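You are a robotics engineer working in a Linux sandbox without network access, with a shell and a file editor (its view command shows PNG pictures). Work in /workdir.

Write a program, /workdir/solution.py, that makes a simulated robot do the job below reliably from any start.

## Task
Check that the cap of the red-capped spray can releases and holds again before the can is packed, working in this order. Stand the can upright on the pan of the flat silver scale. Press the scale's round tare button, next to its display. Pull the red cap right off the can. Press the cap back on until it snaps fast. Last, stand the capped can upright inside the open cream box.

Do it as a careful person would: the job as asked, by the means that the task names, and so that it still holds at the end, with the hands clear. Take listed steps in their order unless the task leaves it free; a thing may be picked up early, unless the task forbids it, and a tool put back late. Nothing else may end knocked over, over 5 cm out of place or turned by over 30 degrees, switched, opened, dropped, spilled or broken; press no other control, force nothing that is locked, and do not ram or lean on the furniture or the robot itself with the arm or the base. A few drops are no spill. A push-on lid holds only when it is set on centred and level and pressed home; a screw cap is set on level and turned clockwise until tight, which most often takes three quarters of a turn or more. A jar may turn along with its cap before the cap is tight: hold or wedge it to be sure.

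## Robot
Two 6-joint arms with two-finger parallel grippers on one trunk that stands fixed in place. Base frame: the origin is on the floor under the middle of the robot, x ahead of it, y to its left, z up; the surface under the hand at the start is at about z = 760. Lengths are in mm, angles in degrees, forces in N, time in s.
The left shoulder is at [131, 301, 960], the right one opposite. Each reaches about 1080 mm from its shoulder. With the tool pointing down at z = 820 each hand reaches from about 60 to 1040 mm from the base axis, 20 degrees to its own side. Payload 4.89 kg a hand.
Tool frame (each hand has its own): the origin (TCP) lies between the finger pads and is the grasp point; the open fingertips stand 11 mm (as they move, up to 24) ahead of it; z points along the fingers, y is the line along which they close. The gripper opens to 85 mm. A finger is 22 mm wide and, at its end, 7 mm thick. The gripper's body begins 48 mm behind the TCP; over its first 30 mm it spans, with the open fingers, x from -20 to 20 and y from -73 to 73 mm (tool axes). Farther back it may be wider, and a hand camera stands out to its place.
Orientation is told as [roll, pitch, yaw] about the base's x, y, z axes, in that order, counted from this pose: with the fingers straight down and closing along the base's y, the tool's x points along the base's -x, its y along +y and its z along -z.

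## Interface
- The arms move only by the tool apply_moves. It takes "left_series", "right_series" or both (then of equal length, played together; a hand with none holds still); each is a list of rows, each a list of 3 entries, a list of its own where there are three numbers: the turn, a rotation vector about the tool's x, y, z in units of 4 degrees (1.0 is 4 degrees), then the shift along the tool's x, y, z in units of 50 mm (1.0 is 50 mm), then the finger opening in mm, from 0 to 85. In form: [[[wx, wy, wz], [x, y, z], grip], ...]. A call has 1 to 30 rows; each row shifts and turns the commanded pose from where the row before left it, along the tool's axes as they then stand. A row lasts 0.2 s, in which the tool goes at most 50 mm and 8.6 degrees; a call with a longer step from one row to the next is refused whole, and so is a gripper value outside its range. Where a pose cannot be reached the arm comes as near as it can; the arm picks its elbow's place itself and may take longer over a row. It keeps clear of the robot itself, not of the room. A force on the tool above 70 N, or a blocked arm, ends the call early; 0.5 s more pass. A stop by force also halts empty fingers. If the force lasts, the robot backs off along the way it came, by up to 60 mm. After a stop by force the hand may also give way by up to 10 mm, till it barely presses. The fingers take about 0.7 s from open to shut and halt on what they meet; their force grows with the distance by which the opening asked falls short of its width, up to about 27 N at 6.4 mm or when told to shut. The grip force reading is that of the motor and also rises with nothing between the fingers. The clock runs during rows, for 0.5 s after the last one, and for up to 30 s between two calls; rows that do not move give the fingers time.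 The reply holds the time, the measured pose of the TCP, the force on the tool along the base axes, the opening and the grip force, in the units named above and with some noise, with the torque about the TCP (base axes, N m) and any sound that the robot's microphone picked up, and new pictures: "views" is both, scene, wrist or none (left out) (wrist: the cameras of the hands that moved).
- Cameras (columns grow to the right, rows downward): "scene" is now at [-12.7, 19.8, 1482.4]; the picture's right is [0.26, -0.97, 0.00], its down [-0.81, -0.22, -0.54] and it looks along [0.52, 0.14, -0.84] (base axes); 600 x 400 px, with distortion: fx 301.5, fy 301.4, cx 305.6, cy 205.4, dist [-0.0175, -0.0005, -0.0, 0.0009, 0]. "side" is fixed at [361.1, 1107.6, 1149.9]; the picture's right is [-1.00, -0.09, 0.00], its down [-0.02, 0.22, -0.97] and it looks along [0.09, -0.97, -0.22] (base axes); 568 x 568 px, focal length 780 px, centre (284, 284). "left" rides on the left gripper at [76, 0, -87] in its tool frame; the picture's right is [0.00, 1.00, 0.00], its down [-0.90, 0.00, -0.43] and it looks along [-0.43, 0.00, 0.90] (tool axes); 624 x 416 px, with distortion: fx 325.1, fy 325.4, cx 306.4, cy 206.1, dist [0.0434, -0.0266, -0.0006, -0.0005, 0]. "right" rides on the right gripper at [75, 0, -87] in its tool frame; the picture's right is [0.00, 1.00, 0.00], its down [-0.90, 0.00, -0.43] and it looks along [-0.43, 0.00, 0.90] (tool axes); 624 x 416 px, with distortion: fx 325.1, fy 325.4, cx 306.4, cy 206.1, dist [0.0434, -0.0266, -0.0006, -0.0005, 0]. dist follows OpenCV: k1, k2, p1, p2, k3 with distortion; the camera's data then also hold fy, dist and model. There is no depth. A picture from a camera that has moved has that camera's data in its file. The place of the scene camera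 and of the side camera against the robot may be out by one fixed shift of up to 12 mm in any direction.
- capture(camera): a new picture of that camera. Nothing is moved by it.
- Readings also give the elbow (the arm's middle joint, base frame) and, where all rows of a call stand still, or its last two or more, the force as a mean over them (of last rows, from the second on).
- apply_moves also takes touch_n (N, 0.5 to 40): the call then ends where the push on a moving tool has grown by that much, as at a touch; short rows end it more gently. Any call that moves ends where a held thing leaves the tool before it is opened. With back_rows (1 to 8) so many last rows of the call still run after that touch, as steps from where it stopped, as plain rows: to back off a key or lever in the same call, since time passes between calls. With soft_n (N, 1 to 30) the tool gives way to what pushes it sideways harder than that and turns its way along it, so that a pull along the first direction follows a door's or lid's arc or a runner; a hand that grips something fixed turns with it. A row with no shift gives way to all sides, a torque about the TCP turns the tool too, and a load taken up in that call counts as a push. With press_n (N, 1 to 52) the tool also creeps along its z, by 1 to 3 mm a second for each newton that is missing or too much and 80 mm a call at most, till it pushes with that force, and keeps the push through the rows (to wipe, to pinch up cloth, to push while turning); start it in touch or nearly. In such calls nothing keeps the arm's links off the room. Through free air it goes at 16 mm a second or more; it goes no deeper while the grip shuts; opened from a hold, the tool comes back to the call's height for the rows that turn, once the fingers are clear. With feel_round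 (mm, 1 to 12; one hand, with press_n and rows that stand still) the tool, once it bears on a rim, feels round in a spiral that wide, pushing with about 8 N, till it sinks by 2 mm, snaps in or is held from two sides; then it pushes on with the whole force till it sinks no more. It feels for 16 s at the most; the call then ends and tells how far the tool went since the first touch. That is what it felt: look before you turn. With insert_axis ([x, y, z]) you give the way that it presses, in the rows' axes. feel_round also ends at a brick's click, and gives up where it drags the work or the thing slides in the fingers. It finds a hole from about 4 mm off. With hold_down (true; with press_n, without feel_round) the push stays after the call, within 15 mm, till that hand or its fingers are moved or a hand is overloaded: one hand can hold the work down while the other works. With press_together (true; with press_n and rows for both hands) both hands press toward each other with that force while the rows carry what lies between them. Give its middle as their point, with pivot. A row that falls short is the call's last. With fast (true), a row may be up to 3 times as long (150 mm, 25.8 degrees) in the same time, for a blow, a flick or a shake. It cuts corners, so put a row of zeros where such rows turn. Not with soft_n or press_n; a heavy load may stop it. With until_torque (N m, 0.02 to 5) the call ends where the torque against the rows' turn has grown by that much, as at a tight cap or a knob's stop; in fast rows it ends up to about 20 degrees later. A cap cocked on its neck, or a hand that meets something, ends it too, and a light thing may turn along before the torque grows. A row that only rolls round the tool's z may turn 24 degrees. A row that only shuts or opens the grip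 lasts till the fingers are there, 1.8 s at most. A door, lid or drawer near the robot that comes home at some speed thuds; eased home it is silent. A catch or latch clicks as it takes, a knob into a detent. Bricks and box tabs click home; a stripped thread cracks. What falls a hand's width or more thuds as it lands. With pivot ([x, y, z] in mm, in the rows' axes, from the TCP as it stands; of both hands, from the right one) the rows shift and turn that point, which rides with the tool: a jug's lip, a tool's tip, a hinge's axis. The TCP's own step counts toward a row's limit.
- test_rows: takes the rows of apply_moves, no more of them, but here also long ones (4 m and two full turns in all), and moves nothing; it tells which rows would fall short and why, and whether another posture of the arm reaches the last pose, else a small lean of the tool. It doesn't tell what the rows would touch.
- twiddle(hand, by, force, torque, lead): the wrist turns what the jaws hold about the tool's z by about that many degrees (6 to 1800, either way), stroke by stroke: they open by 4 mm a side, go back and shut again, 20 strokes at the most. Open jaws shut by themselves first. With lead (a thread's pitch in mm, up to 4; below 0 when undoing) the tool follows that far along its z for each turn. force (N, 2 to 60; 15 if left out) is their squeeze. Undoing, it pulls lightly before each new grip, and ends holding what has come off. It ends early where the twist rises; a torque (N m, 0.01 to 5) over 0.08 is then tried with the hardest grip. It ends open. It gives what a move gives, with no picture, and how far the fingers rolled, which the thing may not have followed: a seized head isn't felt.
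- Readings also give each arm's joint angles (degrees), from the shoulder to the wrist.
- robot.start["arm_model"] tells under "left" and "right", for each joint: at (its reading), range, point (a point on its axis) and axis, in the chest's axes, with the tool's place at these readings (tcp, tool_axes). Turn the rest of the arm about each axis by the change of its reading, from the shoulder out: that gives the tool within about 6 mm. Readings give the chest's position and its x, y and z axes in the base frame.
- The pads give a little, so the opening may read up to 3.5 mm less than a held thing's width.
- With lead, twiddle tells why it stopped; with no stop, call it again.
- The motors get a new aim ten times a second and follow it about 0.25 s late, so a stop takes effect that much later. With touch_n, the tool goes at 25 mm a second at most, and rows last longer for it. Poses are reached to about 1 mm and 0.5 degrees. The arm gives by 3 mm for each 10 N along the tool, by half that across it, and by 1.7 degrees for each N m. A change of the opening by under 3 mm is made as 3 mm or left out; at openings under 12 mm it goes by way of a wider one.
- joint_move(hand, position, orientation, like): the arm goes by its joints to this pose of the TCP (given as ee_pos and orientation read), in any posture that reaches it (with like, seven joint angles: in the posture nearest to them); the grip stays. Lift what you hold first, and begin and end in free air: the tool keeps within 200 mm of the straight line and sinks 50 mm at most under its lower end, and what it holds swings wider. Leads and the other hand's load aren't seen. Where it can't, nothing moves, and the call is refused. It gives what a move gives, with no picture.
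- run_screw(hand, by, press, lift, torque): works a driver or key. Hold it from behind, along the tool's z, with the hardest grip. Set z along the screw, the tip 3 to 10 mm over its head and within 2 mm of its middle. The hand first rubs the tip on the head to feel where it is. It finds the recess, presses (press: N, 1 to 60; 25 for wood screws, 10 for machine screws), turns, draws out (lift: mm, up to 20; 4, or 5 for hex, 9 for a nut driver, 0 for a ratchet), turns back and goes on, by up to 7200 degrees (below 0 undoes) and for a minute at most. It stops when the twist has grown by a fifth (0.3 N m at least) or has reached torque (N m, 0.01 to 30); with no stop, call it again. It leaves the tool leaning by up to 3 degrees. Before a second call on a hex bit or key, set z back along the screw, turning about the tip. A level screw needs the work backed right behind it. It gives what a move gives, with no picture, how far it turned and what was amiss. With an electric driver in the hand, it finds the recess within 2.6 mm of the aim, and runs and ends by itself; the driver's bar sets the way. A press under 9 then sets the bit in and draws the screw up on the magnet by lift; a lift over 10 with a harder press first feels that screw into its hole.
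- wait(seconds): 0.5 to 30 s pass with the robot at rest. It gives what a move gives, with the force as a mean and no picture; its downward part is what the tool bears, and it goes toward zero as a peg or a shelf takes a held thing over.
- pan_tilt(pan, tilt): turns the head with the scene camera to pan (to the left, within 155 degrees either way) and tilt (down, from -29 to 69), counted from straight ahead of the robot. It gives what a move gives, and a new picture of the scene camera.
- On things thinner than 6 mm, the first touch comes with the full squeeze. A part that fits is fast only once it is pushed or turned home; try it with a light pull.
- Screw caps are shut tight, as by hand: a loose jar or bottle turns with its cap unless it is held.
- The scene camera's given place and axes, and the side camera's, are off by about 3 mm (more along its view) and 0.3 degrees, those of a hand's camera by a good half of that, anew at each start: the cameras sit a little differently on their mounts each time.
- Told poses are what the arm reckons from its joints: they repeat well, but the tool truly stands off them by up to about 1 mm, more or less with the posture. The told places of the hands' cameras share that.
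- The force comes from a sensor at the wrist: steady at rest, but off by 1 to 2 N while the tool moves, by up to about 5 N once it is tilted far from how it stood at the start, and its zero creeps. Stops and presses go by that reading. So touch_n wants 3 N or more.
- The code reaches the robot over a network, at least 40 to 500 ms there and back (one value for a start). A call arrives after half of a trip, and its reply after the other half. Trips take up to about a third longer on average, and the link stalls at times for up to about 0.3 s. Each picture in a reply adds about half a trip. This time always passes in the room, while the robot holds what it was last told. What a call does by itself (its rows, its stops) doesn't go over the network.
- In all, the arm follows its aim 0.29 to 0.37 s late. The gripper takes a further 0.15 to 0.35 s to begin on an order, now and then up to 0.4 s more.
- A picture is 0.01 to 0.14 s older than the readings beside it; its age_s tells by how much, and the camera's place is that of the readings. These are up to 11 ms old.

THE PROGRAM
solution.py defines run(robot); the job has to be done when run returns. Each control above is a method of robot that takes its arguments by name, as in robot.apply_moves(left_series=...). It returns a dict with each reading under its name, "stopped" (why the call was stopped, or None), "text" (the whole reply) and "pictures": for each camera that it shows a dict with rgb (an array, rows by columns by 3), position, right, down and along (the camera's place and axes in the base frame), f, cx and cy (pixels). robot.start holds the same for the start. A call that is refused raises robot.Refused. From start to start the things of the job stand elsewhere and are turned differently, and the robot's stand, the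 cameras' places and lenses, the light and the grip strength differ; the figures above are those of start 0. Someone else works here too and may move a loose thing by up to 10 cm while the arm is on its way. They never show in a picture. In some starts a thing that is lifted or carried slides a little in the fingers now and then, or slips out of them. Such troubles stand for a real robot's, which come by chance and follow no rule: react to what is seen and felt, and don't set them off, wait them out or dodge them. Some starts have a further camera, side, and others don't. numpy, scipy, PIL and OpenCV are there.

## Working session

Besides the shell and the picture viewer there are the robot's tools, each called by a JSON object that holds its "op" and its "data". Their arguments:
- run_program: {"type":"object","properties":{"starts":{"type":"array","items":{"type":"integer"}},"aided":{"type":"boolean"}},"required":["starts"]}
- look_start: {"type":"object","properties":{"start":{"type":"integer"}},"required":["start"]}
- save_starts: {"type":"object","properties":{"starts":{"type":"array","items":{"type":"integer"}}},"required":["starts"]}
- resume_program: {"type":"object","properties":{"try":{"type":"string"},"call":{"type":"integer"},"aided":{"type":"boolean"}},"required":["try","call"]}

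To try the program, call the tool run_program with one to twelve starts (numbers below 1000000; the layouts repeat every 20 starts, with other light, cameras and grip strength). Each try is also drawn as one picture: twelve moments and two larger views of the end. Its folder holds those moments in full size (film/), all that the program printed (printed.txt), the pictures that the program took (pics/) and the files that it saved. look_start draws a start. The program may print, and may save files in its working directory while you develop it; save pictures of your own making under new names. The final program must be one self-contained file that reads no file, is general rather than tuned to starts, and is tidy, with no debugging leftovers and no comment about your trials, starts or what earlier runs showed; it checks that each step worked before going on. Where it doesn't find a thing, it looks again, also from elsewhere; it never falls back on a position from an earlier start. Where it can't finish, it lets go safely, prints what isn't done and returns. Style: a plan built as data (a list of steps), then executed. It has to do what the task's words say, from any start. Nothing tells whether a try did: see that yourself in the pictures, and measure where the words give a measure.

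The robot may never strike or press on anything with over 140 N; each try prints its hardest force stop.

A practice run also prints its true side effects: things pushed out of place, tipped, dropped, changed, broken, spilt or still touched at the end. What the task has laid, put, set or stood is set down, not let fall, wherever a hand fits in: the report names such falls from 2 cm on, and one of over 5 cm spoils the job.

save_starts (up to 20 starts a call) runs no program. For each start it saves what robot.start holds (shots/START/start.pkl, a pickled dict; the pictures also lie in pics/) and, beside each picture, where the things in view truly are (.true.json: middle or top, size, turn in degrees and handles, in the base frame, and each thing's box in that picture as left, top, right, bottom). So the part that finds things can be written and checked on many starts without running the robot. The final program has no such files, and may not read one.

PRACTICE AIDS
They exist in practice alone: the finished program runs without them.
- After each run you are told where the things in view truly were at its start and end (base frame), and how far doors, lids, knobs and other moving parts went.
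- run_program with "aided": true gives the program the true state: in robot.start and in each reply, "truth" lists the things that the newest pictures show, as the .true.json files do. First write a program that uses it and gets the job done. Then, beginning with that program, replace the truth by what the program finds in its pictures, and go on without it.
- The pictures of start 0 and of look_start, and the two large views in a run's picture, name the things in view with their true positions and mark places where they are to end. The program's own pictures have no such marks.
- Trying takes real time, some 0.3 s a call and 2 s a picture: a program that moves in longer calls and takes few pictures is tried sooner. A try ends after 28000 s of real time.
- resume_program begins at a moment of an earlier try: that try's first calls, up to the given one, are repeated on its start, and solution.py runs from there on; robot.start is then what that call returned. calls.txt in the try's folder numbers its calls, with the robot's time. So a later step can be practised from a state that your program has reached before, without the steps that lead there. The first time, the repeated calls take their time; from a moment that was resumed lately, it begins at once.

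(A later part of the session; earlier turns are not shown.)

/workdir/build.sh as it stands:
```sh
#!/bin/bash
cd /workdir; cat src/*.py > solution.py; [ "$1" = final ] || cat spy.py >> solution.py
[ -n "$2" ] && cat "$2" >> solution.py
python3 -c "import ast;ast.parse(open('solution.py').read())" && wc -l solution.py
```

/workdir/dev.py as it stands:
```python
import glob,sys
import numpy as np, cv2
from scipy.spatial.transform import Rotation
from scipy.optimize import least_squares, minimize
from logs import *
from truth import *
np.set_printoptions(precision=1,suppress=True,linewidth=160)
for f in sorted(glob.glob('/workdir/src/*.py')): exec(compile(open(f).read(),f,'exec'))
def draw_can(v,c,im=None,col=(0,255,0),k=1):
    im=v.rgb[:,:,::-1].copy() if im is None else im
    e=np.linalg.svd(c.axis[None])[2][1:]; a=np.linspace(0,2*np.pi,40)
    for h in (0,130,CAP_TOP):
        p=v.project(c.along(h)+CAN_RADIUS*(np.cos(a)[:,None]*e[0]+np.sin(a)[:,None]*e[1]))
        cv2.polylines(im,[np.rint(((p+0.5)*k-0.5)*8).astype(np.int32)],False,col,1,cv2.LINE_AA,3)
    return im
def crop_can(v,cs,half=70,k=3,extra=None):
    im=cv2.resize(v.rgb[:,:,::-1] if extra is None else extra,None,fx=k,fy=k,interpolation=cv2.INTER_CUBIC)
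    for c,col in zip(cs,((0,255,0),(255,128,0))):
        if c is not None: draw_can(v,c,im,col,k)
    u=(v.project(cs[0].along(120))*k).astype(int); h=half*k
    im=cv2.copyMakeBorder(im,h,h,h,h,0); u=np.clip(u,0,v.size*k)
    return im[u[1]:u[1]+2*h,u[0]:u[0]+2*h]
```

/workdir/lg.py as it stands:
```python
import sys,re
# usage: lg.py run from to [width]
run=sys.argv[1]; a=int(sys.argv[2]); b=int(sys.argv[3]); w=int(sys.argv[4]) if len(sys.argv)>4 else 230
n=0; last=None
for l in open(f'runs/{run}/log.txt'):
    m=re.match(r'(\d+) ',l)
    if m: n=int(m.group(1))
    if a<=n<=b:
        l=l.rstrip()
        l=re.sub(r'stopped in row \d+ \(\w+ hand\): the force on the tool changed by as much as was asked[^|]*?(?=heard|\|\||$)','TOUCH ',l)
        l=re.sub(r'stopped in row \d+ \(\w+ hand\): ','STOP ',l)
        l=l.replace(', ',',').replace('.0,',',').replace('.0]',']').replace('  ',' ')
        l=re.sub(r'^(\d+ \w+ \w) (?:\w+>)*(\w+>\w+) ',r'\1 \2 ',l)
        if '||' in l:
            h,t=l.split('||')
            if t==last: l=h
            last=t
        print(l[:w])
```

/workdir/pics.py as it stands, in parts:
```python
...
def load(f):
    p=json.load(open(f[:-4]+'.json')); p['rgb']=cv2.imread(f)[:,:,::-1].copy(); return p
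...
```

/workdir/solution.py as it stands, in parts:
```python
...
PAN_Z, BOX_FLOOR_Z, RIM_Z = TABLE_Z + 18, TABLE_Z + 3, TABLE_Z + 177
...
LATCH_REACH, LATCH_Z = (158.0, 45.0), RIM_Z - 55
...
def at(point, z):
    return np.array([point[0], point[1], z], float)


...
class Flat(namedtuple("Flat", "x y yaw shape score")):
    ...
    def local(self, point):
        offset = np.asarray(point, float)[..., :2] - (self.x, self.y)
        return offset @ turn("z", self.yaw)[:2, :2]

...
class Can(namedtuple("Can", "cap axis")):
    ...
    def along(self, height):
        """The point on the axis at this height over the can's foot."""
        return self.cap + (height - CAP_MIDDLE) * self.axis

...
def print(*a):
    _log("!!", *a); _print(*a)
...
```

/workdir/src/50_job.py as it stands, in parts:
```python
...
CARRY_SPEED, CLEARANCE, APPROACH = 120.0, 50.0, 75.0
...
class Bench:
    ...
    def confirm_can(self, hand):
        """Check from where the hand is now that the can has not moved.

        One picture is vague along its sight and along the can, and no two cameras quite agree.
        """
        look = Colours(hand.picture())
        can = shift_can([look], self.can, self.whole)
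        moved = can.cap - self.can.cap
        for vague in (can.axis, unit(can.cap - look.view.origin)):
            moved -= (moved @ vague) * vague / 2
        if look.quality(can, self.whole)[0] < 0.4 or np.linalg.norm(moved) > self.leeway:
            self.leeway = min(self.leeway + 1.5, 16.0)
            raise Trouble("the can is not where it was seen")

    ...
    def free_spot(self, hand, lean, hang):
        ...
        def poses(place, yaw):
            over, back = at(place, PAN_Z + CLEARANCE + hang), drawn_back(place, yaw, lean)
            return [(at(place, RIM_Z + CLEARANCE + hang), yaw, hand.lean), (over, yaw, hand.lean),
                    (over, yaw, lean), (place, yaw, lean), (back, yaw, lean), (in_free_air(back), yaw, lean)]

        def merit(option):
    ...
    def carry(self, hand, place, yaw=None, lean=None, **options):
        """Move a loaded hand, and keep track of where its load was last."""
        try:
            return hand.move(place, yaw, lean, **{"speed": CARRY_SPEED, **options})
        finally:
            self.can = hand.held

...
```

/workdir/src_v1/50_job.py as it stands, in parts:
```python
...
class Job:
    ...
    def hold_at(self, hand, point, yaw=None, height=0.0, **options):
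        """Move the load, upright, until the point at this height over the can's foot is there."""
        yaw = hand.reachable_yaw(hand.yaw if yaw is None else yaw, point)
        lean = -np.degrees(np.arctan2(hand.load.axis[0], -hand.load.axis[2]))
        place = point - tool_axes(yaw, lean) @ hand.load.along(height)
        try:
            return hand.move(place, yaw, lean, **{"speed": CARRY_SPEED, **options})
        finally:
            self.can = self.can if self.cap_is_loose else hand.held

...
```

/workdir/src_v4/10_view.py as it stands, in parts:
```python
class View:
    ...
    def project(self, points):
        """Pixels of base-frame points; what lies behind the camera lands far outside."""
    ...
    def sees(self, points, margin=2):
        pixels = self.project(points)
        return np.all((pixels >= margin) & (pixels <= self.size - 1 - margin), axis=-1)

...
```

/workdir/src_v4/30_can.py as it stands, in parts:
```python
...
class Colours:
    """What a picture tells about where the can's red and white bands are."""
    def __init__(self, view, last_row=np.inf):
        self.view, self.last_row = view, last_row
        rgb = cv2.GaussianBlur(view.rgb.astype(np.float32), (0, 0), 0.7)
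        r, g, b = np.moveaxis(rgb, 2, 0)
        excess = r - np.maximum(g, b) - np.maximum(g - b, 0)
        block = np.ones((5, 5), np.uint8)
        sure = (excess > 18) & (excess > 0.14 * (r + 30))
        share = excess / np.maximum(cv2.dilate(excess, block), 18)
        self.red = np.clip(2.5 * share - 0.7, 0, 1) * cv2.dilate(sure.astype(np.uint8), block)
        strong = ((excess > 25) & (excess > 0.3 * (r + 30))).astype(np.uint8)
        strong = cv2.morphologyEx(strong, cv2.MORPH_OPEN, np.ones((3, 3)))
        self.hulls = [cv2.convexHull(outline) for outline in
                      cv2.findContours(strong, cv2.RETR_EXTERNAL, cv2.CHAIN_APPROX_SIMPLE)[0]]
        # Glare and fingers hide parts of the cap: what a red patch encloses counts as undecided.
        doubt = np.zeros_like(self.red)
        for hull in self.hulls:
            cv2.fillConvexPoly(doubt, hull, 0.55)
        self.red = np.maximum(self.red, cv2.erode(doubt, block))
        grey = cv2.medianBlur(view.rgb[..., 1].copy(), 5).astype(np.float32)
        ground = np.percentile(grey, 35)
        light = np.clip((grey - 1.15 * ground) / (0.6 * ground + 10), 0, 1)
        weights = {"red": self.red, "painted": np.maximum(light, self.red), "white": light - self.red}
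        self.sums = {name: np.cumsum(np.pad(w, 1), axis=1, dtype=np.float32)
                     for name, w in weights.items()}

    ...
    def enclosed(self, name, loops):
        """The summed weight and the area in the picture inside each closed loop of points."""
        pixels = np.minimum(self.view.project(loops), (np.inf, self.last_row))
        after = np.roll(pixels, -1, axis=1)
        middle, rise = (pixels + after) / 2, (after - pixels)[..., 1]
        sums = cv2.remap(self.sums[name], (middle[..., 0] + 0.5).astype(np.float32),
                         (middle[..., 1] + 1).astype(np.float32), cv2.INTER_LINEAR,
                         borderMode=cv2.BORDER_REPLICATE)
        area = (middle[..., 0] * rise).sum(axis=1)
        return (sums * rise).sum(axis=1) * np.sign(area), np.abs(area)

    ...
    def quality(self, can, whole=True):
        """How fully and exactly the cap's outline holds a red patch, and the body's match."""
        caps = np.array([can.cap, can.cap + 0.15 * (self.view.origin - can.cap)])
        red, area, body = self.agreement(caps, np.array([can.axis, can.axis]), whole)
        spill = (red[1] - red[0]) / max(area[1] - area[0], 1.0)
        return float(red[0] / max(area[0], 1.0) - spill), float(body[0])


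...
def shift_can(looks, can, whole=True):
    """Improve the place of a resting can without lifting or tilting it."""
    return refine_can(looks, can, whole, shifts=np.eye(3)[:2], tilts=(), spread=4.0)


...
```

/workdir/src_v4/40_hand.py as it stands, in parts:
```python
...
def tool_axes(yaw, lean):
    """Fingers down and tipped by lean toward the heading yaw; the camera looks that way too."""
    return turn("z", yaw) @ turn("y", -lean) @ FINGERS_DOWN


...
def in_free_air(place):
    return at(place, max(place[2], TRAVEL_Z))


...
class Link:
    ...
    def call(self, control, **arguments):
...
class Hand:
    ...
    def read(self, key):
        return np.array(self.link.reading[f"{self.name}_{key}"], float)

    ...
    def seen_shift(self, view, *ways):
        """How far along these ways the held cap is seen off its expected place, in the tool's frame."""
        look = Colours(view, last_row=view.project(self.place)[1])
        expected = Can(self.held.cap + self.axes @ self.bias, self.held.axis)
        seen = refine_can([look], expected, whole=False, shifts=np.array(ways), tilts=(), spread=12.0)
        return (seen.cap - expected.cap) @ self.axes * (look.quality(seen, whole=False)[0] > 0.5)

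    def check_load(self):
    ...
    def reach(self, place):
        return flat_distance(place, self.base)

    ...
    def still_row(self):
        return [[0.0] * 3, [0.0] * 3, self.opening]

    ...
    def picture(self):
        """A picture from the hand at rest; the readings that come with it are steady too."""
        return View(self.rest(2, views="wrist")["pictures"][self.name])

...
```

View /workdir/v/m.png

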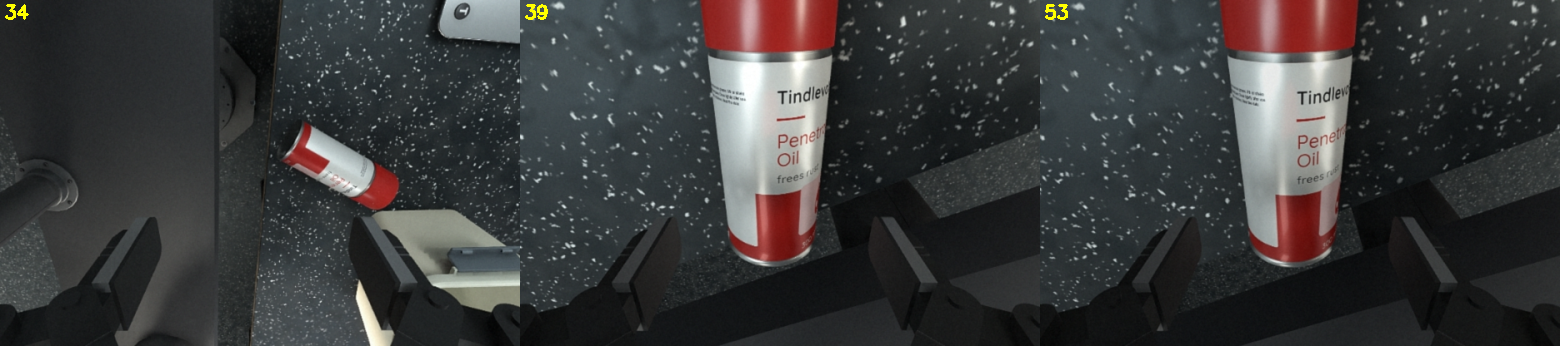

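```bash
cd /workdir && python3 lg.py 030_start4 228 305 | grep -v ' test ' | grep -v '^ *=' | cut -c1-230
```

```text
228 appl r pull_cap t482 [568,319.4,935.6] [0.1,-15.3,55.5] F [0.3,-0.7,-1] g 64.7 20.0 heard: pop || can [568,319,859] 0 lid [568,319,938] 0 box [523,-148] -85.0
229 appl r pull_cap t484 [568.7,318.3,1010.7] [0.2,-14.6,55.5] F [0.3,-0.9,-1] g 64.7 20.4 || can [568,319,859] 0 lid [568,318,1013] 1 box [523,-148] -85.0
230 appl l pull_cap>picture t486 [568.2,319.2,859.8] [0.8,85.3,75.7] F [0.2,0.8,1] g 65.3 19.6 || can [568,319,859] 0 lid [569,318,1013] 1 box [523,-148] -85.0
!! FAULT cap [584,281,1011] 55 15
232 appl r settle_cap>hold_at t487 [583.7,281.1,1010.9] [-0.1,-15.1,55.6] F [-0.7,-0.5,-1.2] g 64.7 20.0 || can [568,319,859] 0 lid [583,281,1013] 0 box [523,-148] -85.0
233 appl r hold_at>set_fingers t488 [583.8,281,1011] [-0.1,-15.1,55.6] F [-0.7,-0.3,-1] g 71.9 0.0 heard: thud || can [568,319,859] 0 lid [588,85,784] 2 box [523,-148] -85.0
234 appl r hold_at>withdraw t490 [583.5,280.9,1029.6] [-0.1,-15,55.6] F [0.2,-0.3,-1.3] g 71.9 0.2 || can [568,319,859] 0 lid [598,86,783] 0 box [523,-148] -85.0
235 appl r hold_at>set_fingers t491 [583.6,281,1029.6] [-0.1,-15,55.6] F [0.1,-0.3,-1.4] g 0.0 14.4 
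!! press the cap back on: dropped on purpose
236 wait r regroup t494 [583.6,281,1029.6] [-0.1,-15,55.6] F [0,-0.1,-1.3] g 0.0 14.6 
237 appl r park>travel t499 [427.6,-549.2,1147.2] [0.6,0,-0.2] F [-0.3,-0.1,0] g 85.1 0.1 
238 appl l locate_can>let_go t500 [568.3,319.2,859.8] [1,85.2,75.9] F [0.1,-0.4,2] g 65.3 19.3 TOUCH 
239 appl l let_go>set_fingers t501 [568.3,319.2,859.8] [1,85.2,75.9] F [-0.1,0.6,0.6] g 85.1 0.1 
240 appl l let_go>withdraw t503 [587.5,391.4,859.8] [0.1,85.1,75.1] F [0,0.1,0.2] g 85.1 0.0 
241 appl l let_go>withdraw t505 [587.1,391.5,1030.7] [0.4,85,75.4] F [-0.5,0.4,-0.4] g 85.1 0.1 
242 appl l park>travel t509 [429.9,550.9,1148.5] [-0.4,0,-0.2] F [-0.2,-0.8,0.6] g 85.1 0.0 
244 appl r look_at>travel t514 [464.4,223.5,1079.9] [0.1,-22,53.3] F [-0.2,-1.2,-1.6] g 85.1 0.1 
245 appl r look_at>picture t515 [465,223.8,1080] [0.2,-22.1,53.3] F [-0.5,-1.5,-1.4] g 85.1 0.0 
246 appl r look_at>travel t516 [561.5,150.9,1080.1] [-0.1,-21.7,53.5] F [-0.2,-0.5,-0.9] g 85.1 0.1 
247 appl r look_at>picture t518 [561.4,151,1080] [-0.2,-21.7,53.5] F [-0.5,-0.8,-1.3] g 85.1 0.0 
248 appl r park>travel t523 [426.3,-549,1148.6] [0.4,-0.2,-0.4] F [0,-0.1,-0.2] g 85.1 0.1 
249 pan_ r locate_can>survey t524 [426.7,-549.1,1148.4] [0.2,-0.1,-0.3] F [0.1,0,-0.1] g 85.1 0.1 
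251 appl r look_at>travel t529 [502.6,147.7,1078.6] [0,0.3,-2.4] F [-0.4,-0.9,0.1] g 85.1 0.1 
252 appl r look_at>picture t530 [502.8,146.7,1078.5] [0.2,0.3,-2.4] F [-0.4,-0.7,0] g 85.1 0.2 
253 appl r look_at>travel t532 [497.6,27.3,1080.7] [-0.1,-0.3,-2.8] F [0.1,-0.7,0.3] g 85.1 0.0 
254 appl r look_at>picture t533 [497.3,27.9,1080.7] [-0.2,-0.2,-2.8] F [0.3,0.1,0] g 85.1 0.2 
255 appl r top_of_cap>travel t536 [599.6,83.6,1029.9] [0,0,43] F [-0.8,-1.2,0.9] g 0.0 15.7 
256 appl r top_of_cap>travel t538 [600,83.9,849.1] [0,0.1,42.8] F [-0.5,-0.6,0.4] g 0.0 17.0 
257 appl r make_ready>top_of_cap t542 [600,84.2,828.9] [0,0.1,42.8] F [0,-0.4,1.5] g 0.0 10.2 TOUCH 
258 appl r top_of_cap>withdraw t544 [599.3,83.8,1030.1] [0,-0.1,43.3] F [0.2,-0.2,-0.7] g 0.0 16.5 
260 appl r park>travel t549 [427.4,-549.2,1149.6] [0,-0.2,-0.1] F [0,-0.4,0.2] g 85.1 0.1 
261 appl l hold_body>travel t553 [601.4,444.2,1030.3] [1.7,85.1,76.8] F [-0.2,-0.5,0.5] g 85.1 0.0 
262 appl l hold_body>travel t555 [600.8,443.8,870.7] [-2,85.1,73.1] F [0.3,-0.6,0.8] g 85.1 0.1 
263 appl l take_cap>hold_body t561 [567.8,319.3,860.1] [-2,84.9,73.1] F [-0.7,0.5,0.3] g 85.1 0.0 
264 appl l take>set_fingers t563 [568,319.5,859.8] [1.9,85,76.7] F [-0.4,0.6,0.6] g 65.3 20.6 
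265 appl l take>picture t564 [568,319.5,859.8] [1.9,85,76.7] F [-0.5,-0.3,0.8] g 65.3 19.6 
267 appl r grasp>travel t571 [600.3,83.8,1031.1] [-0.3,-14.9,-106.9] F [-0.2,-0.6,1.1] g 85.1 0.0 
268 appl r grasp>travel t573 [600.5,83.8,861.4] [0.1,-15.1,-107.1] F [-0.3,0,0.9] g 85.1 0.0 
269 appl r confirm_can>picture t575 [600.4,83.8,861.5] [0.1,-15,-107.1] F [-0.4,-0.3,0.9] g 85.1 0.0 
270 appl r take_cap>grasp t579 [599.9,84.5,785.8] [0.1,-15,-107.1] F [0.6,-0.3,1] g 85.1 0.0 
271 appl r confirm_can>picture t580 [599.8,84.4,785.8] [0.1,-15,-107.1] F [-0.3,-0.1,1.1] g 85.1 0.0 
272 appl r take>set_fingers t582 [600,84.5,786.5] [0.1,-15,-107.1] F [0.5,-0.1,3.4] g 60.4 18.7 || can [568,319,859] 0 lid [600,85,783] 0 box [523,-148] -85.0
273 appl r take>picture t583 [600,84.6,786.5] [0,-15,-107.1] F [-1.3,-0.2,4.8] g 60.4 18.5 
274 appl r press_cap>pull_cap t585 [600.1,84.6,789.4] [0.1,-15,-107.1] F [0.3,-0.2,0.7] g 60.4 18.7 || can [568,319,859] 0 lid [600,85,786] 0 box [523,-148] -85.0
275 appl r press_cap>pull_cap t587 [599.8,84.4,793.2] [0.1,-15,-107.1] F [0.1,-0.3,0.2] g 60.4 19.1 || can [568,319,859] 0 lid [600,85,789] 0 box [523,-148] -85.0
276 appl r press_cap>pull_cap t588 [599.2,83.9,796.9] [0.2,-16.5,-107.1] F [0.2,-0.1,0.5] g 60.4 18.4 || can [568,319,859] 0 lid [599,85,793] 2 box [523,-148] -85.0
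277 appl r press_cap>pull_cap t590 [599.3,84.2,800] [-0.1,-13.4,-107] F [0.1,0,0.5] g 60.4 18.5 || can [568,319,859] 0 lid [600,85,796] 2 box [523,-148] -85.0
278 appl r press_cap>pull_cap t596 [599.1,84.5,1010.8] [0.1,-13.7,-107] F [0.2,0.2,0] g 60.4 17.8 || can [568,319,859] 0 lid [599,85,1007] 1 box [523,-148] -85.0
279 appl l pull_cap>picture t597 [568.1,319.4,859.8] [1.9,85,76.7] F [-0.7,0.3,0.8] g 65.3 19.9 
280 appl r settle_cap>hold_at t604 [569.9,302.7,1015.1] [0,-15,45.1] F [0.4,-1,-1.1] g 60.4 18.8 || can [568,319,859] 0 lid [569,303,1011] 0 box [523,-148] -85.0
281 appl r settle_cap>hold_at t606 [568.4,317.5,1015.4] [-0.1,-15,55.3] F [-0.3,-1.7,-0.8] g 60.4 18.0 || can [568,319,859] 0 lid [568,317,1012] 0 box [523,-148] -85.0
282 appl r recap>settle_cap t607 [568.5,317.4,1015.5] [-0.1,-15,55.3] F [-0.3,-1.4,-0.9] g 60.4 19.0 
283 appl r settle_cap>hold_at t609 [567.7,318.4,979.1] [0.1,-15.2,55.7] F [-0.4,-0.5,0] g 60.4 18.1 || can [568,319,859] 0 lid [567,318,976] 0 box [523,-148] -85.0
284 appl r check_load>picture t610 [567.6,318.4,979.3] [0.1,-15.2,55.7] F [-0.7,-0.9,-0.2] g 60.4 18.8 
285 appl r settle_cap>hold_at t612 [567.8,318.3,948.5] [0.1,-15.2,55.7] F [-0.2,-0.9,-0.3] g 65.7 20.0 || can [568,319,859] 0 lid [567,318,946] 0 box [523,-148] -85.0
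286 appl r settle_cap>hold_at t616 [568.3,318.7,936.2] [-0.1,-14.9,55.3] F [0.6,-0.5,-0.7] g 65.7 19.9 TOUCH || can [568,319,859] 0 lid [568,318,934] 0 box [523,-148] -85.0
287 appl r recap>settle_cap t617 [568.2,318.8,934.9] [-0.1,-14.9,55.3] F [0.2,-1,-0.7] g 65.7 19.6 || can [568,319,859] 0 lid [568,318,932] 0 box [523,-148] -85.0
288 appl r recap>settle_cap t619 [568.3,318.9,934.5] [-0.1,-14.9,55.3] F [-0.2,-0.7,1.8] g 65.7 20.0 
289 appl r recap>settle_cap t620 [568.3,318.9,934.4] [-0.1,-15,55.3] F [-0.6,-1.5,4.9] g 65.7 19.5 
290 appl r recap>push_home t622 [568.3,319,934.4] [-0.1,-15.1,55.3] F [-0.9,-1.7,8.4] g 65.7 19.4 
291 appl r recap>push_home t624 [568.5,319.2,934] [-0.1,-15.2,55.3] F [-0.7,-1.2,12.9] g 65.7 20.4 || can [568,319,859] 0 lid [568,319,932] 0 box [523,-148] -85.0
292 appl r recap>push_home t625 [568.4,319.2,931.1] [-0.1,-15.4,55.6] F [-0.7,0.4,14.2] g 65.3 19.7 heard: snap || can [568,319,859] 0 lid [568,319,931] 0 box [523,-148] -85.0
293 appl r recap>push_home t627 [568,318.7,931.2] [-0.1,-15.1,55.5] F [2.2,0.9,0.7] g 65.3 19.3 || can [568,318,859] 0 lid [568,318,931] 0 box [523,-148] -85.0
294 appl r recap>set_fingers t628 [567.2,318.6,931.1] [0.3,-14.9,55.4] F [0.1,-1.2,-0.3] g 85.1 0.1 
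295 appl r recap>withdraw t630 [568.1,318.8,1029.8] [-0.4,-14.8,55.1] F [0.3,-0.9,-0.9] g 85.1 0.1 || can [568,319,859] 0 lid [568,319,931] 0 box [523,-148] -85.0
296 appl l press_cap>set_fingers t632 [568.1,319.3,859.8] [1.9,85,76.7] F [-0.3,0.5,0.7] g 85.1 0.0 
297 appl l press_cap>withdraw t633 [587.4,391.6,860] [1.8,85,76.6] F [-0.9,-0.2,0.6] g 85.1 0.0 
298 appl l press_cap>withdraw t635 [587,391.1,1030] [-2.9,84.8,71.9] F [-0.1,0.4,0] g 85.1 0.0 
299 appl l park>travel t639 [429.2,548.9,1149.7] [-0.2,-0.1,0.6] F [0.2,-0.3,1.3] g 85.1 0.1 
301 appl r look_at>travel t643 [451,-199.3,1196.4] [0,-0.2,29.6] F [0.1,-0.8,-0.3] g 85.1 0.1 
302 appl r look_at>picture t644 [451.2,-199,1196.7] [-0.1,0,29.7] F [0.3,-0.2,-0.1] g 85.1 0.0 
304 appl r look_at>travel t647 [408.5,192.8,1080.7] [0.2,-21.8,55.3] F [-0.4,-1.4,-0.9] g 85.1 0.1 
305 appl r look_at>picture t648 [408.9,192.6,1080.7] [0.3,-22,55.3] F [-0.1,-1.4,-0.9] g 85.1 0.0 
```

```bash
cd /workdir && ./build.sh final && (timeout 250 python3 t_ov.py > /tmp/ov_old.txt 2>&1; tail -8 /tmp/ov_old.txt) ; python3 - <<'E'
p='src/30_can.py'; s=open(p).read()
s=s.replace("""        pixels = np.minimum(self.view.project(loops), (np.inf, self.last_row))
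""","""        pixels = np.clip(self.view.project(loops), 0, self.last_pixel)
""")
s=s.replace("""        self.view, self.last_row = view, last_row
""","""        self.view, self.last_pixel = view, np.minimum(view.size - 1, (np.inf, last_row))
""")
open(p,'w').write(s)
p='src/50_job.py'; s=open(p).read()
s=s.replace("""        look = Colours(hand.picture())
        can = shift_can([look], self.can, self.whole)
""","""        look = Colours(hand.picture())
        if not look.view.sees(self.can.cap):
            return
        can = shift_can([look], self.can, self.whole)
""")
s=s.replace('''"""Check from where the hand is now that the can has not moved.
''','''"""Check that the can has not moved, if its cap is in sight from where the hand is now.
''')
open(p,'w').write(s)
p='src/40_hand.py'; s=open(p).read()
s=s.replace("""        return (seen.cap - expected.cap) @ self.axes * (look.quality(seen, whole=False)[0] > 0.5)
""","""        clear = view.sees(expected.cap) and look.quality(seen, whole=False)[0] > 0.5
        return (seen.cap - expected.cap) @ self.axes * clear
""")
open(p,'w').write(s)
E
./build.sh final; (timeout 250 python3 t_ov.py > /tmp/ov_new.txt 2>&1; tail -8 /tmp/ov_new.txt); head -30 t_conf.py; head -30 t_slide.py
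```

```text
1532 solution.py
Traceback (most recent call last):
  File "/workdir/t_ov.py", line 5, in <module>
    P=pictures(sys.argv[1]); cap=np.array(eval(sys.argv[2]),float); ims=[]
               ~~~~~~~~^^^
IndexError: list index out of range
1535 solution.py
Traceback (most recent call last):
  File "/workdir/t_ov.py", line 5, in <module>
    P=pictures(sys.argv[1]); cap=np.array(eval(sys.argv[2]),float); ims=[]
               ~~~~~~~~^^^
IndexError: list index out of range
import sys, re, glob, numpy as np, cv2
from solution import *
from pics import pictures, load
for d in sorted(sum([glob.glob(f'runs/{a}*') for a in sys.argv[1:]],[])):
    run=d[5:]; P=pictures(run); last=None; out=[]; prev=''
    for l in open(d+'/log.txt'):
        m=re.match(r'(\d+) ',l)
        if m:
            n=int(m.group(1)); prev=l
            if 'confirm_can' in l and n in P and len(out)<9:
                L=Colours(View(load(P[n]['file'])))
                old=shift_can([L],last); new=refine_can([L],last,tilts=(),spread=4.0)
                mv=new.cap-last.cap; s=last.cap-L.view.origin; s/=np.linalg.norm(s)
                out.append(f'{n}: {np.linalg.norm(old.cap-last.cap):.1f} q{L.quality(old)[0]:.2f} -> x{np.linalg.norm(mv-(mv@s)*s):.1f} a{mv@s:.1f} q{L.quality(new)[0]:.2f}')
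        m=re.search(r'refine_can xy Can(\[.*?\]) ax(\[.*?\])',l)
        if m and 'look_at' in prev: last=Can(np.array(eval(m.group(1))),np.array(eval(m.group(2)),float))
    print(run); print('   '+'\n   '.join(out))
import sys, re, glob, numpy as np, cv2
from solution import *
from pics import pictures, load
class H(Hand):
    def __init__(s): pass
    def set(s,l):
        m=re.match(r'(\d+) \w+ (\w) (\S+) t\S+ (\[.*?\]) (\[.*?\])',l); s.p=np.array(eval(m.group(4))); s.o=eval(m.group(5)); s.name=m.group(2); s.yaw,s.lean=yaw_and_lean(s.axes)
    def read(s,k): return np.array({'ee_pos':s.p,'orientation':s.o}[k],float)
rng=np.random.default_rng(1)
for d in sorted(sum([glob.glob(f'runs/{a}*') for a in sys.argv[1:]],[])):
    run=d[5:]; P=pictures(run); hands={'l':H(),'r':H()}; out=[]
    for n,p in P.items():
        if 'lid' not in p or p['lid_tilt'] is None or p['lid_tilt']>3 or 'hold_body' in p['where']: continue
        h=hands.get(p['line'].split()[2])
        if 'take>picture' in p['where']:
            h.set(p['line']); err=np.r_[rng.normal(0,3,2),0]; h.load=h.in_fingers(Can(p['lid']+err,UP)); h.bias=np.zeros(3)
            h.bias=h.seen_shift(View(load(p['file'])),UP,heading(h.yaw)); out.append(f'| {n} b{h.bias.round(0)[[0,2]].astype(int).tolist()}'.replace(' ',''))
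        elif 'check_load' in p['where'] and hasattr(h,'load'):
            h.set(p['line']); slid=h.seen_shift(View(load(p['file'])),UP)
            if np.linalg.norm(slid)>3: h.load=Can(h.load.cap+slid,h.load.axis)
            out.append(f'{slid[2]:.0f}(e{h.held.cap[2]-p["lid"][2]:.0f})')
    print(run,' '.join(out)[:400])
```

```bash
cd /workdir && cat t_can.py | head -40; timeout 500 python3 t_can.py 2>&1 | tail -25 | cut -c1-220
```

```text
from dev import *
import time
def tcap(T): 
    c=np.array(T['penetrating oil can']['centre']); l=np.array(T['lid']['centre']) if 'lid' in T else c+72*UP
    return l,(l-c)/np.linalg.norm(l-c)
def err(c,T,v=None):
    if c is None: return 'NONE'
    l,u=tcap(T); d=c.cap-l
    return '%4.1f %4.1f %4.1f a%.1f'%(*d,np.degrees(np.arccos(np.clip(u@c.axis,-1,1))))+(' q%.2f %.2f'%v.quality(c) if v else '')
if __name__=='__main__':
  for i in range(20):
    s=start(i); T=things(i); v=Colours(View(s['pictures']['scene']))
    t=time.time()
    c=find_can([v])
    print(i,err(c,T,v),'%.1fs'%(time.time()-t),end=' || ' if i%2==0 else '\n')
  for s in (0,2,3,4):
    o=[]
    for tag,pics,T,r in log(f'003_start{s}'):
        if tag in('look can','look can2','over cap','side','packed','placed'):
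            v=Colours(View(pics['right' if tag in('over cap','packed') else 'left']))
            c=find_can([v]); o.append(tag[-4:]+' '+err(c,T,v))
    print(s,' | '.join(o))
0 -2.1  6.4 -6.7 a1.1 q0.89 0.77 0.8s || 1 -4.3 -7.1  6.8 a1.5 q0.88 0.39 0.6s
2  1.5 -4.1  0.0 a1.3 q0.86 0.53 0.6s || 3 -0.1 -7.5  8.3 a1.9 q0.88 0.73 0.7s
4  4.4 -3.9  0.0 a1.1 q0.88 0.66 0.7s || 5  7.7  5.8 -9.0 a0.7 q0.86 0.42 0.7s
6 -1.1 -5.6 -3.6 a0.6 q0.89 0.79 0.9s || 7 10.1  3.2  3.2 a2.1 q0.86 0.63 0.7s
8  4.8  0.3  9.7 a2.1 q0.89 0.26 0.7s || 9  3.7  2.1 -4.4 a0.5 q0.88 0.70 0.7s
10  5.0 -10.2 -1.2 a1.6 q0.89 0.76 0.6s || 11  3.1 -2.6  2.1 a2.1 q0.86 0.59 0.7s
12 11.7  5.6 -13.9 a0.1 q0.85 0.72 0.6s || 13 13.5 -11.7 -9.7 a0.4 q0.90 0.44 1.0s
14 -11.1 10.0 -1.8 a1.8 q0.87 0.44 0.9s || 15  9.1  5.9  4.0 a1.6 q0.84 0.35 0.6s
16 10.5  2.3 -4.3 a1.2 q0.87 0.70 0.6s || 17 10.1 -6.4 -4.9 a1.5 q0.87 0.58 0.7s
18  3.9  5.5  0.8 a0.5 q0.86 0.55 0.7s || 19  4.6 -10.2  1.8 a2.8 q0.88 0.68 0.7s
0  can -3.9  3.6  1.0 a2.6 q0.94 0.28 | can2 -2.9  3.0 -0.4 a1.3 q0.95 0.41 | aced -0.2  1.5 -4.0 a12.0 q0.91 0.40 | side -0.5  2.6  4.8 a2.2 q0.97 0.92 |  cap -1.7  0.2 -0.7 a0.1 q0.87 0.65 | cked -2.5  0.7  0.7 a1.9 q0
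2  can  1.1 -0.5 -2.9 a1.4 q0.96 0.34 | can2  1.6 -0.9 -4.9 a0.5 q0.95 0.63 | aced  2.0  0.0 -4.8 a0.8 q0.95 0.39 | side  1.3 -0.3 -1.1 a1.8 q0.93 0.92 |  cap -2.9 -1.9  1.6 a1.0 q0.94 0.70 | cked -2.7 -0.4  2.3 a1.1 q0.
3  can -0.9  0.7  0.1 a0.9 q0.95 0.51 | can2  0.2  1.2 -0.7 a0.7 q0.96 0.62 | aced -1.6  1.1 -0.2 a0.8 q0.97 0.53 | side -2.2  0.8  0.1 a2.1 q1.00 0.94 |  cap  0.6 -1.6  1.5 a0.6 q0.91 0.72 | cked -0.1 -2.0  3.3 a2.2 q0.
4  can  0.5 -0.5  0.3 a1.4 q0.95 0.42 | can2  0.6 -0.6 -0.2 a0.7 q0.97 0.48 | aced  0.6 -0.4 -0.7 a0.8 q0.97 0.45 | side -0.0  0.0 -1.8 a2.2 q0.97 0.93 |  cap  0.1 -4.5  5.2 a0.6 q0.96 0.69 | cked -1.8 -2.2  4.9 a1.3 q0.
```

```bash
cd /workdir && ./build.sh final && python3 - <<'E'
import ast,re,collections
s=open('solution.py').read(); t=ast.parse(s)
words=collections.Counter(re.findall(r'[A-Za-z_]\w*',s))
defs=set()
for n in ast.walk(t):
    if isinstance(n,(ast.FunctionDef,ast.ClassDef)): defs.add(n.name)
    if isinstance(n,ast.Name) and isinstance(n.ctx,ast.Store): defs.add(n.id)
    if isinstance(n,ast.Attribute) and isinstance(n.ctx,ast.Store): defs.add(n.attr)
    if isinstance(n,ast.alias): defs.add(n.asname or n.name)
    if isinstance(n,ast.arg): defs.add(n.arg)
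print('once:',[d for d in defs if words[d]<2])
# unused locals / args
for f in ast.walk(t):
    if isinstance(f,ast.FunctionDef):
        st={n.id for n in ast.walk(f) if isinstance(n,ast.Name) and isinstance(n.ctx,ast.Store)}|{a.arg for a in f.args.args}
        ld={n.id for n in ast.walk(f) if isinstance(n,ast.Name) and isinstance(n.ctx,ast.Load)}
        u=st-ld-{'_','self'}
        if u: print(f.name,u)
L=s.split('\n')
print('maxlen',max(map(len,L)),[(i+1,len(l)) for i,l in enumerate(L) if len(l)>108])
print([i+1 for i,l in enumerate(L) if l!=l.rstrip()], '\n\n\n\n' in s)
for i,l in enumerate(L):
    if '#' in l: print(i+1,l[:130])
E
```

```text
1535 solution.py
once: []
maxlen 111 [(789, 109), (1032, 110), (1089, 109), (1100, 111), (1173, 109)]
[] False
17 # The things of the job.
33 # ---------------------------------------------------------------- geometry
87 # ---------------------------------------------------------------- seeing
328 # Bands round the can's body: heights over the foot, what is seen there, and its weight.
348         # Glare and fingers hide parts of the cap: what a red patch encloses counts as undecided.
517 # ---------------------------------------------------------------- moving
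526 # The open gripper as blocks in the tool's frame: fingertips, knuckles, palm, camera and shaft.
847 # ---------------------------------------------------------------- the job
886     # ------------------------------------------------------------ finding things
1023     # ------------------------------------------------------------ finding room
1122     # ------------------------------------------------------------ taking and putting
1231     # ------------------------------------------------------------ putting the cap on
1279     # ------------------------------------------------------------ when something has fallen
```

```bash
cd /workdir && awk 'length>106{print FILENAME":"FNR": "$0}' src/*.py
```

```text
src/40_hand.py:275:         return self.link.call("apply_moves", **{f"{self.name}_series": [self.still_row()] * rows}, **options)
src/40_hand.py:307:         """Pictures of a target, from easy poses where little hides it; none if the arm can't get there."""
src/50_job.py:188:         latch = np.maximum((np.abs(self.box.local(points)) - LATCH_REACH).max(axis=1), LATCH_Z - points[:, 2])
src/50_job.py:245:                     (over, yaw, lean), (place, yaw, lean), (back, yaw, lean), (in_free_air(back), yaw, lean)]
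src/50_job.py:256:         places = [np.array([x, y, z]) for x in range(280, 690, 40) for y in range(-280, int(self.scale.y), 40)]
src/50_job.py:329:         return self.carry(hand, point - tool_axes(yaw, lean) @ hand.load.along(height), yaw, lean, **options)
```

```bash
cd /workdir && python3 - <<'E'
def sub(p,a,b):
    s=open(p).read(); assert s.count(a)==1,(p,a); open(p,'w').write(s.replace(a,b))
sub('src/40_hand.py','''        return self.link.call("apply_moves", **{f"{self.name}_series": [self.still_row()] * rows}, **options)
''','''        options[f"{self.name}_series"] = [self.still_row()] * rows
        return self.link.call("apply_moves", **options)
''')
sub('src/40_hand.py','''"""Pictures of a target, from easy poses where little hides it; none if the arm can't get there."""''','''"""Pictures of a target, from easy poses where little hides it; none if it is out of reach."""''')
sub('src/50_job.py','''        latch = np.maximum((np.abs(self.box.local(points)) - LATCH_REACH).max(axis=1), LATCH_Z - points[:, 2])
''','''        latch = np.maximum((np.abs(self.box.local(points)) - LATCH_REACH).max(axis=1),
                           LATCH_Z - points[:, 2])
''')
sub('src/50_job.py','''            return [(at(place, RIM_Z + CLEARANCE + hang), yaw, hand.lean), (over, yaw, hand.lean),
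                    (over, yaw, lean), (place, yaw, lean), (back, yaw, lean), (in_free_air(back), yaw, lean)]
''','''            return ([(point, yaw, hand.lean) for point in (at(place, RIM_Z + CLEARANCE + hang), over)]
                    + [(point, yaw, lean) for point in (over, place, back, in_free_air(back))])
''')
sub('src/50_job.py','''        places = [np.array([x, y, z]) for x in range(280, 690, 40) for y in range(-280, int(self.scale.y), 40)]
''','''        places = [at(spot, z) for spot in product(range(280, 690, 40), range(-280, int(self.scale.y), 40))]
''')
sub('src/50_job.py','''        return self.carry(hand, point - tool_axes(yaw, lean) @ hand.load.along(height), yaw, lean, **options)
''','''        place = point - tool_axes(yaw, lean) @ hand.load.along(height)
        return self.carry(hand, place, yaw, lean, **options)
''')
E
./build.sh dev; sed -n 84,92p solution.py; sed -n 125,136p solution.py
```

```text
1596 solution.py
                + np.minimum(beyond.max(axis=-1), 0) - self.shape.corner)


# ---------------------------------------------------------------- seeing

class View:
    """A picture together with the geometry of the camera that took it."""

    def __init__(self, picture):
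    def sample(self, image, points):
        """Values of an image of this view at a two-dimensional array of points."""
        pixels = self.project(points).astype(np.float32)
        return cv2.remap(image, pixels[..., 0], pixels[..., 1], cv2.INTER_LINEAR,
                         borderMode=cv2.BORDER_REPLICATE)


def outline_points(shape, spacing=9.0):
    """Points round a rounded rectangle, in its own frame, and their inward normals."""
    half = np.array(shape[:2]) / 2 - shape.corner
    points, normals = [], []
    for side in range(4):
```

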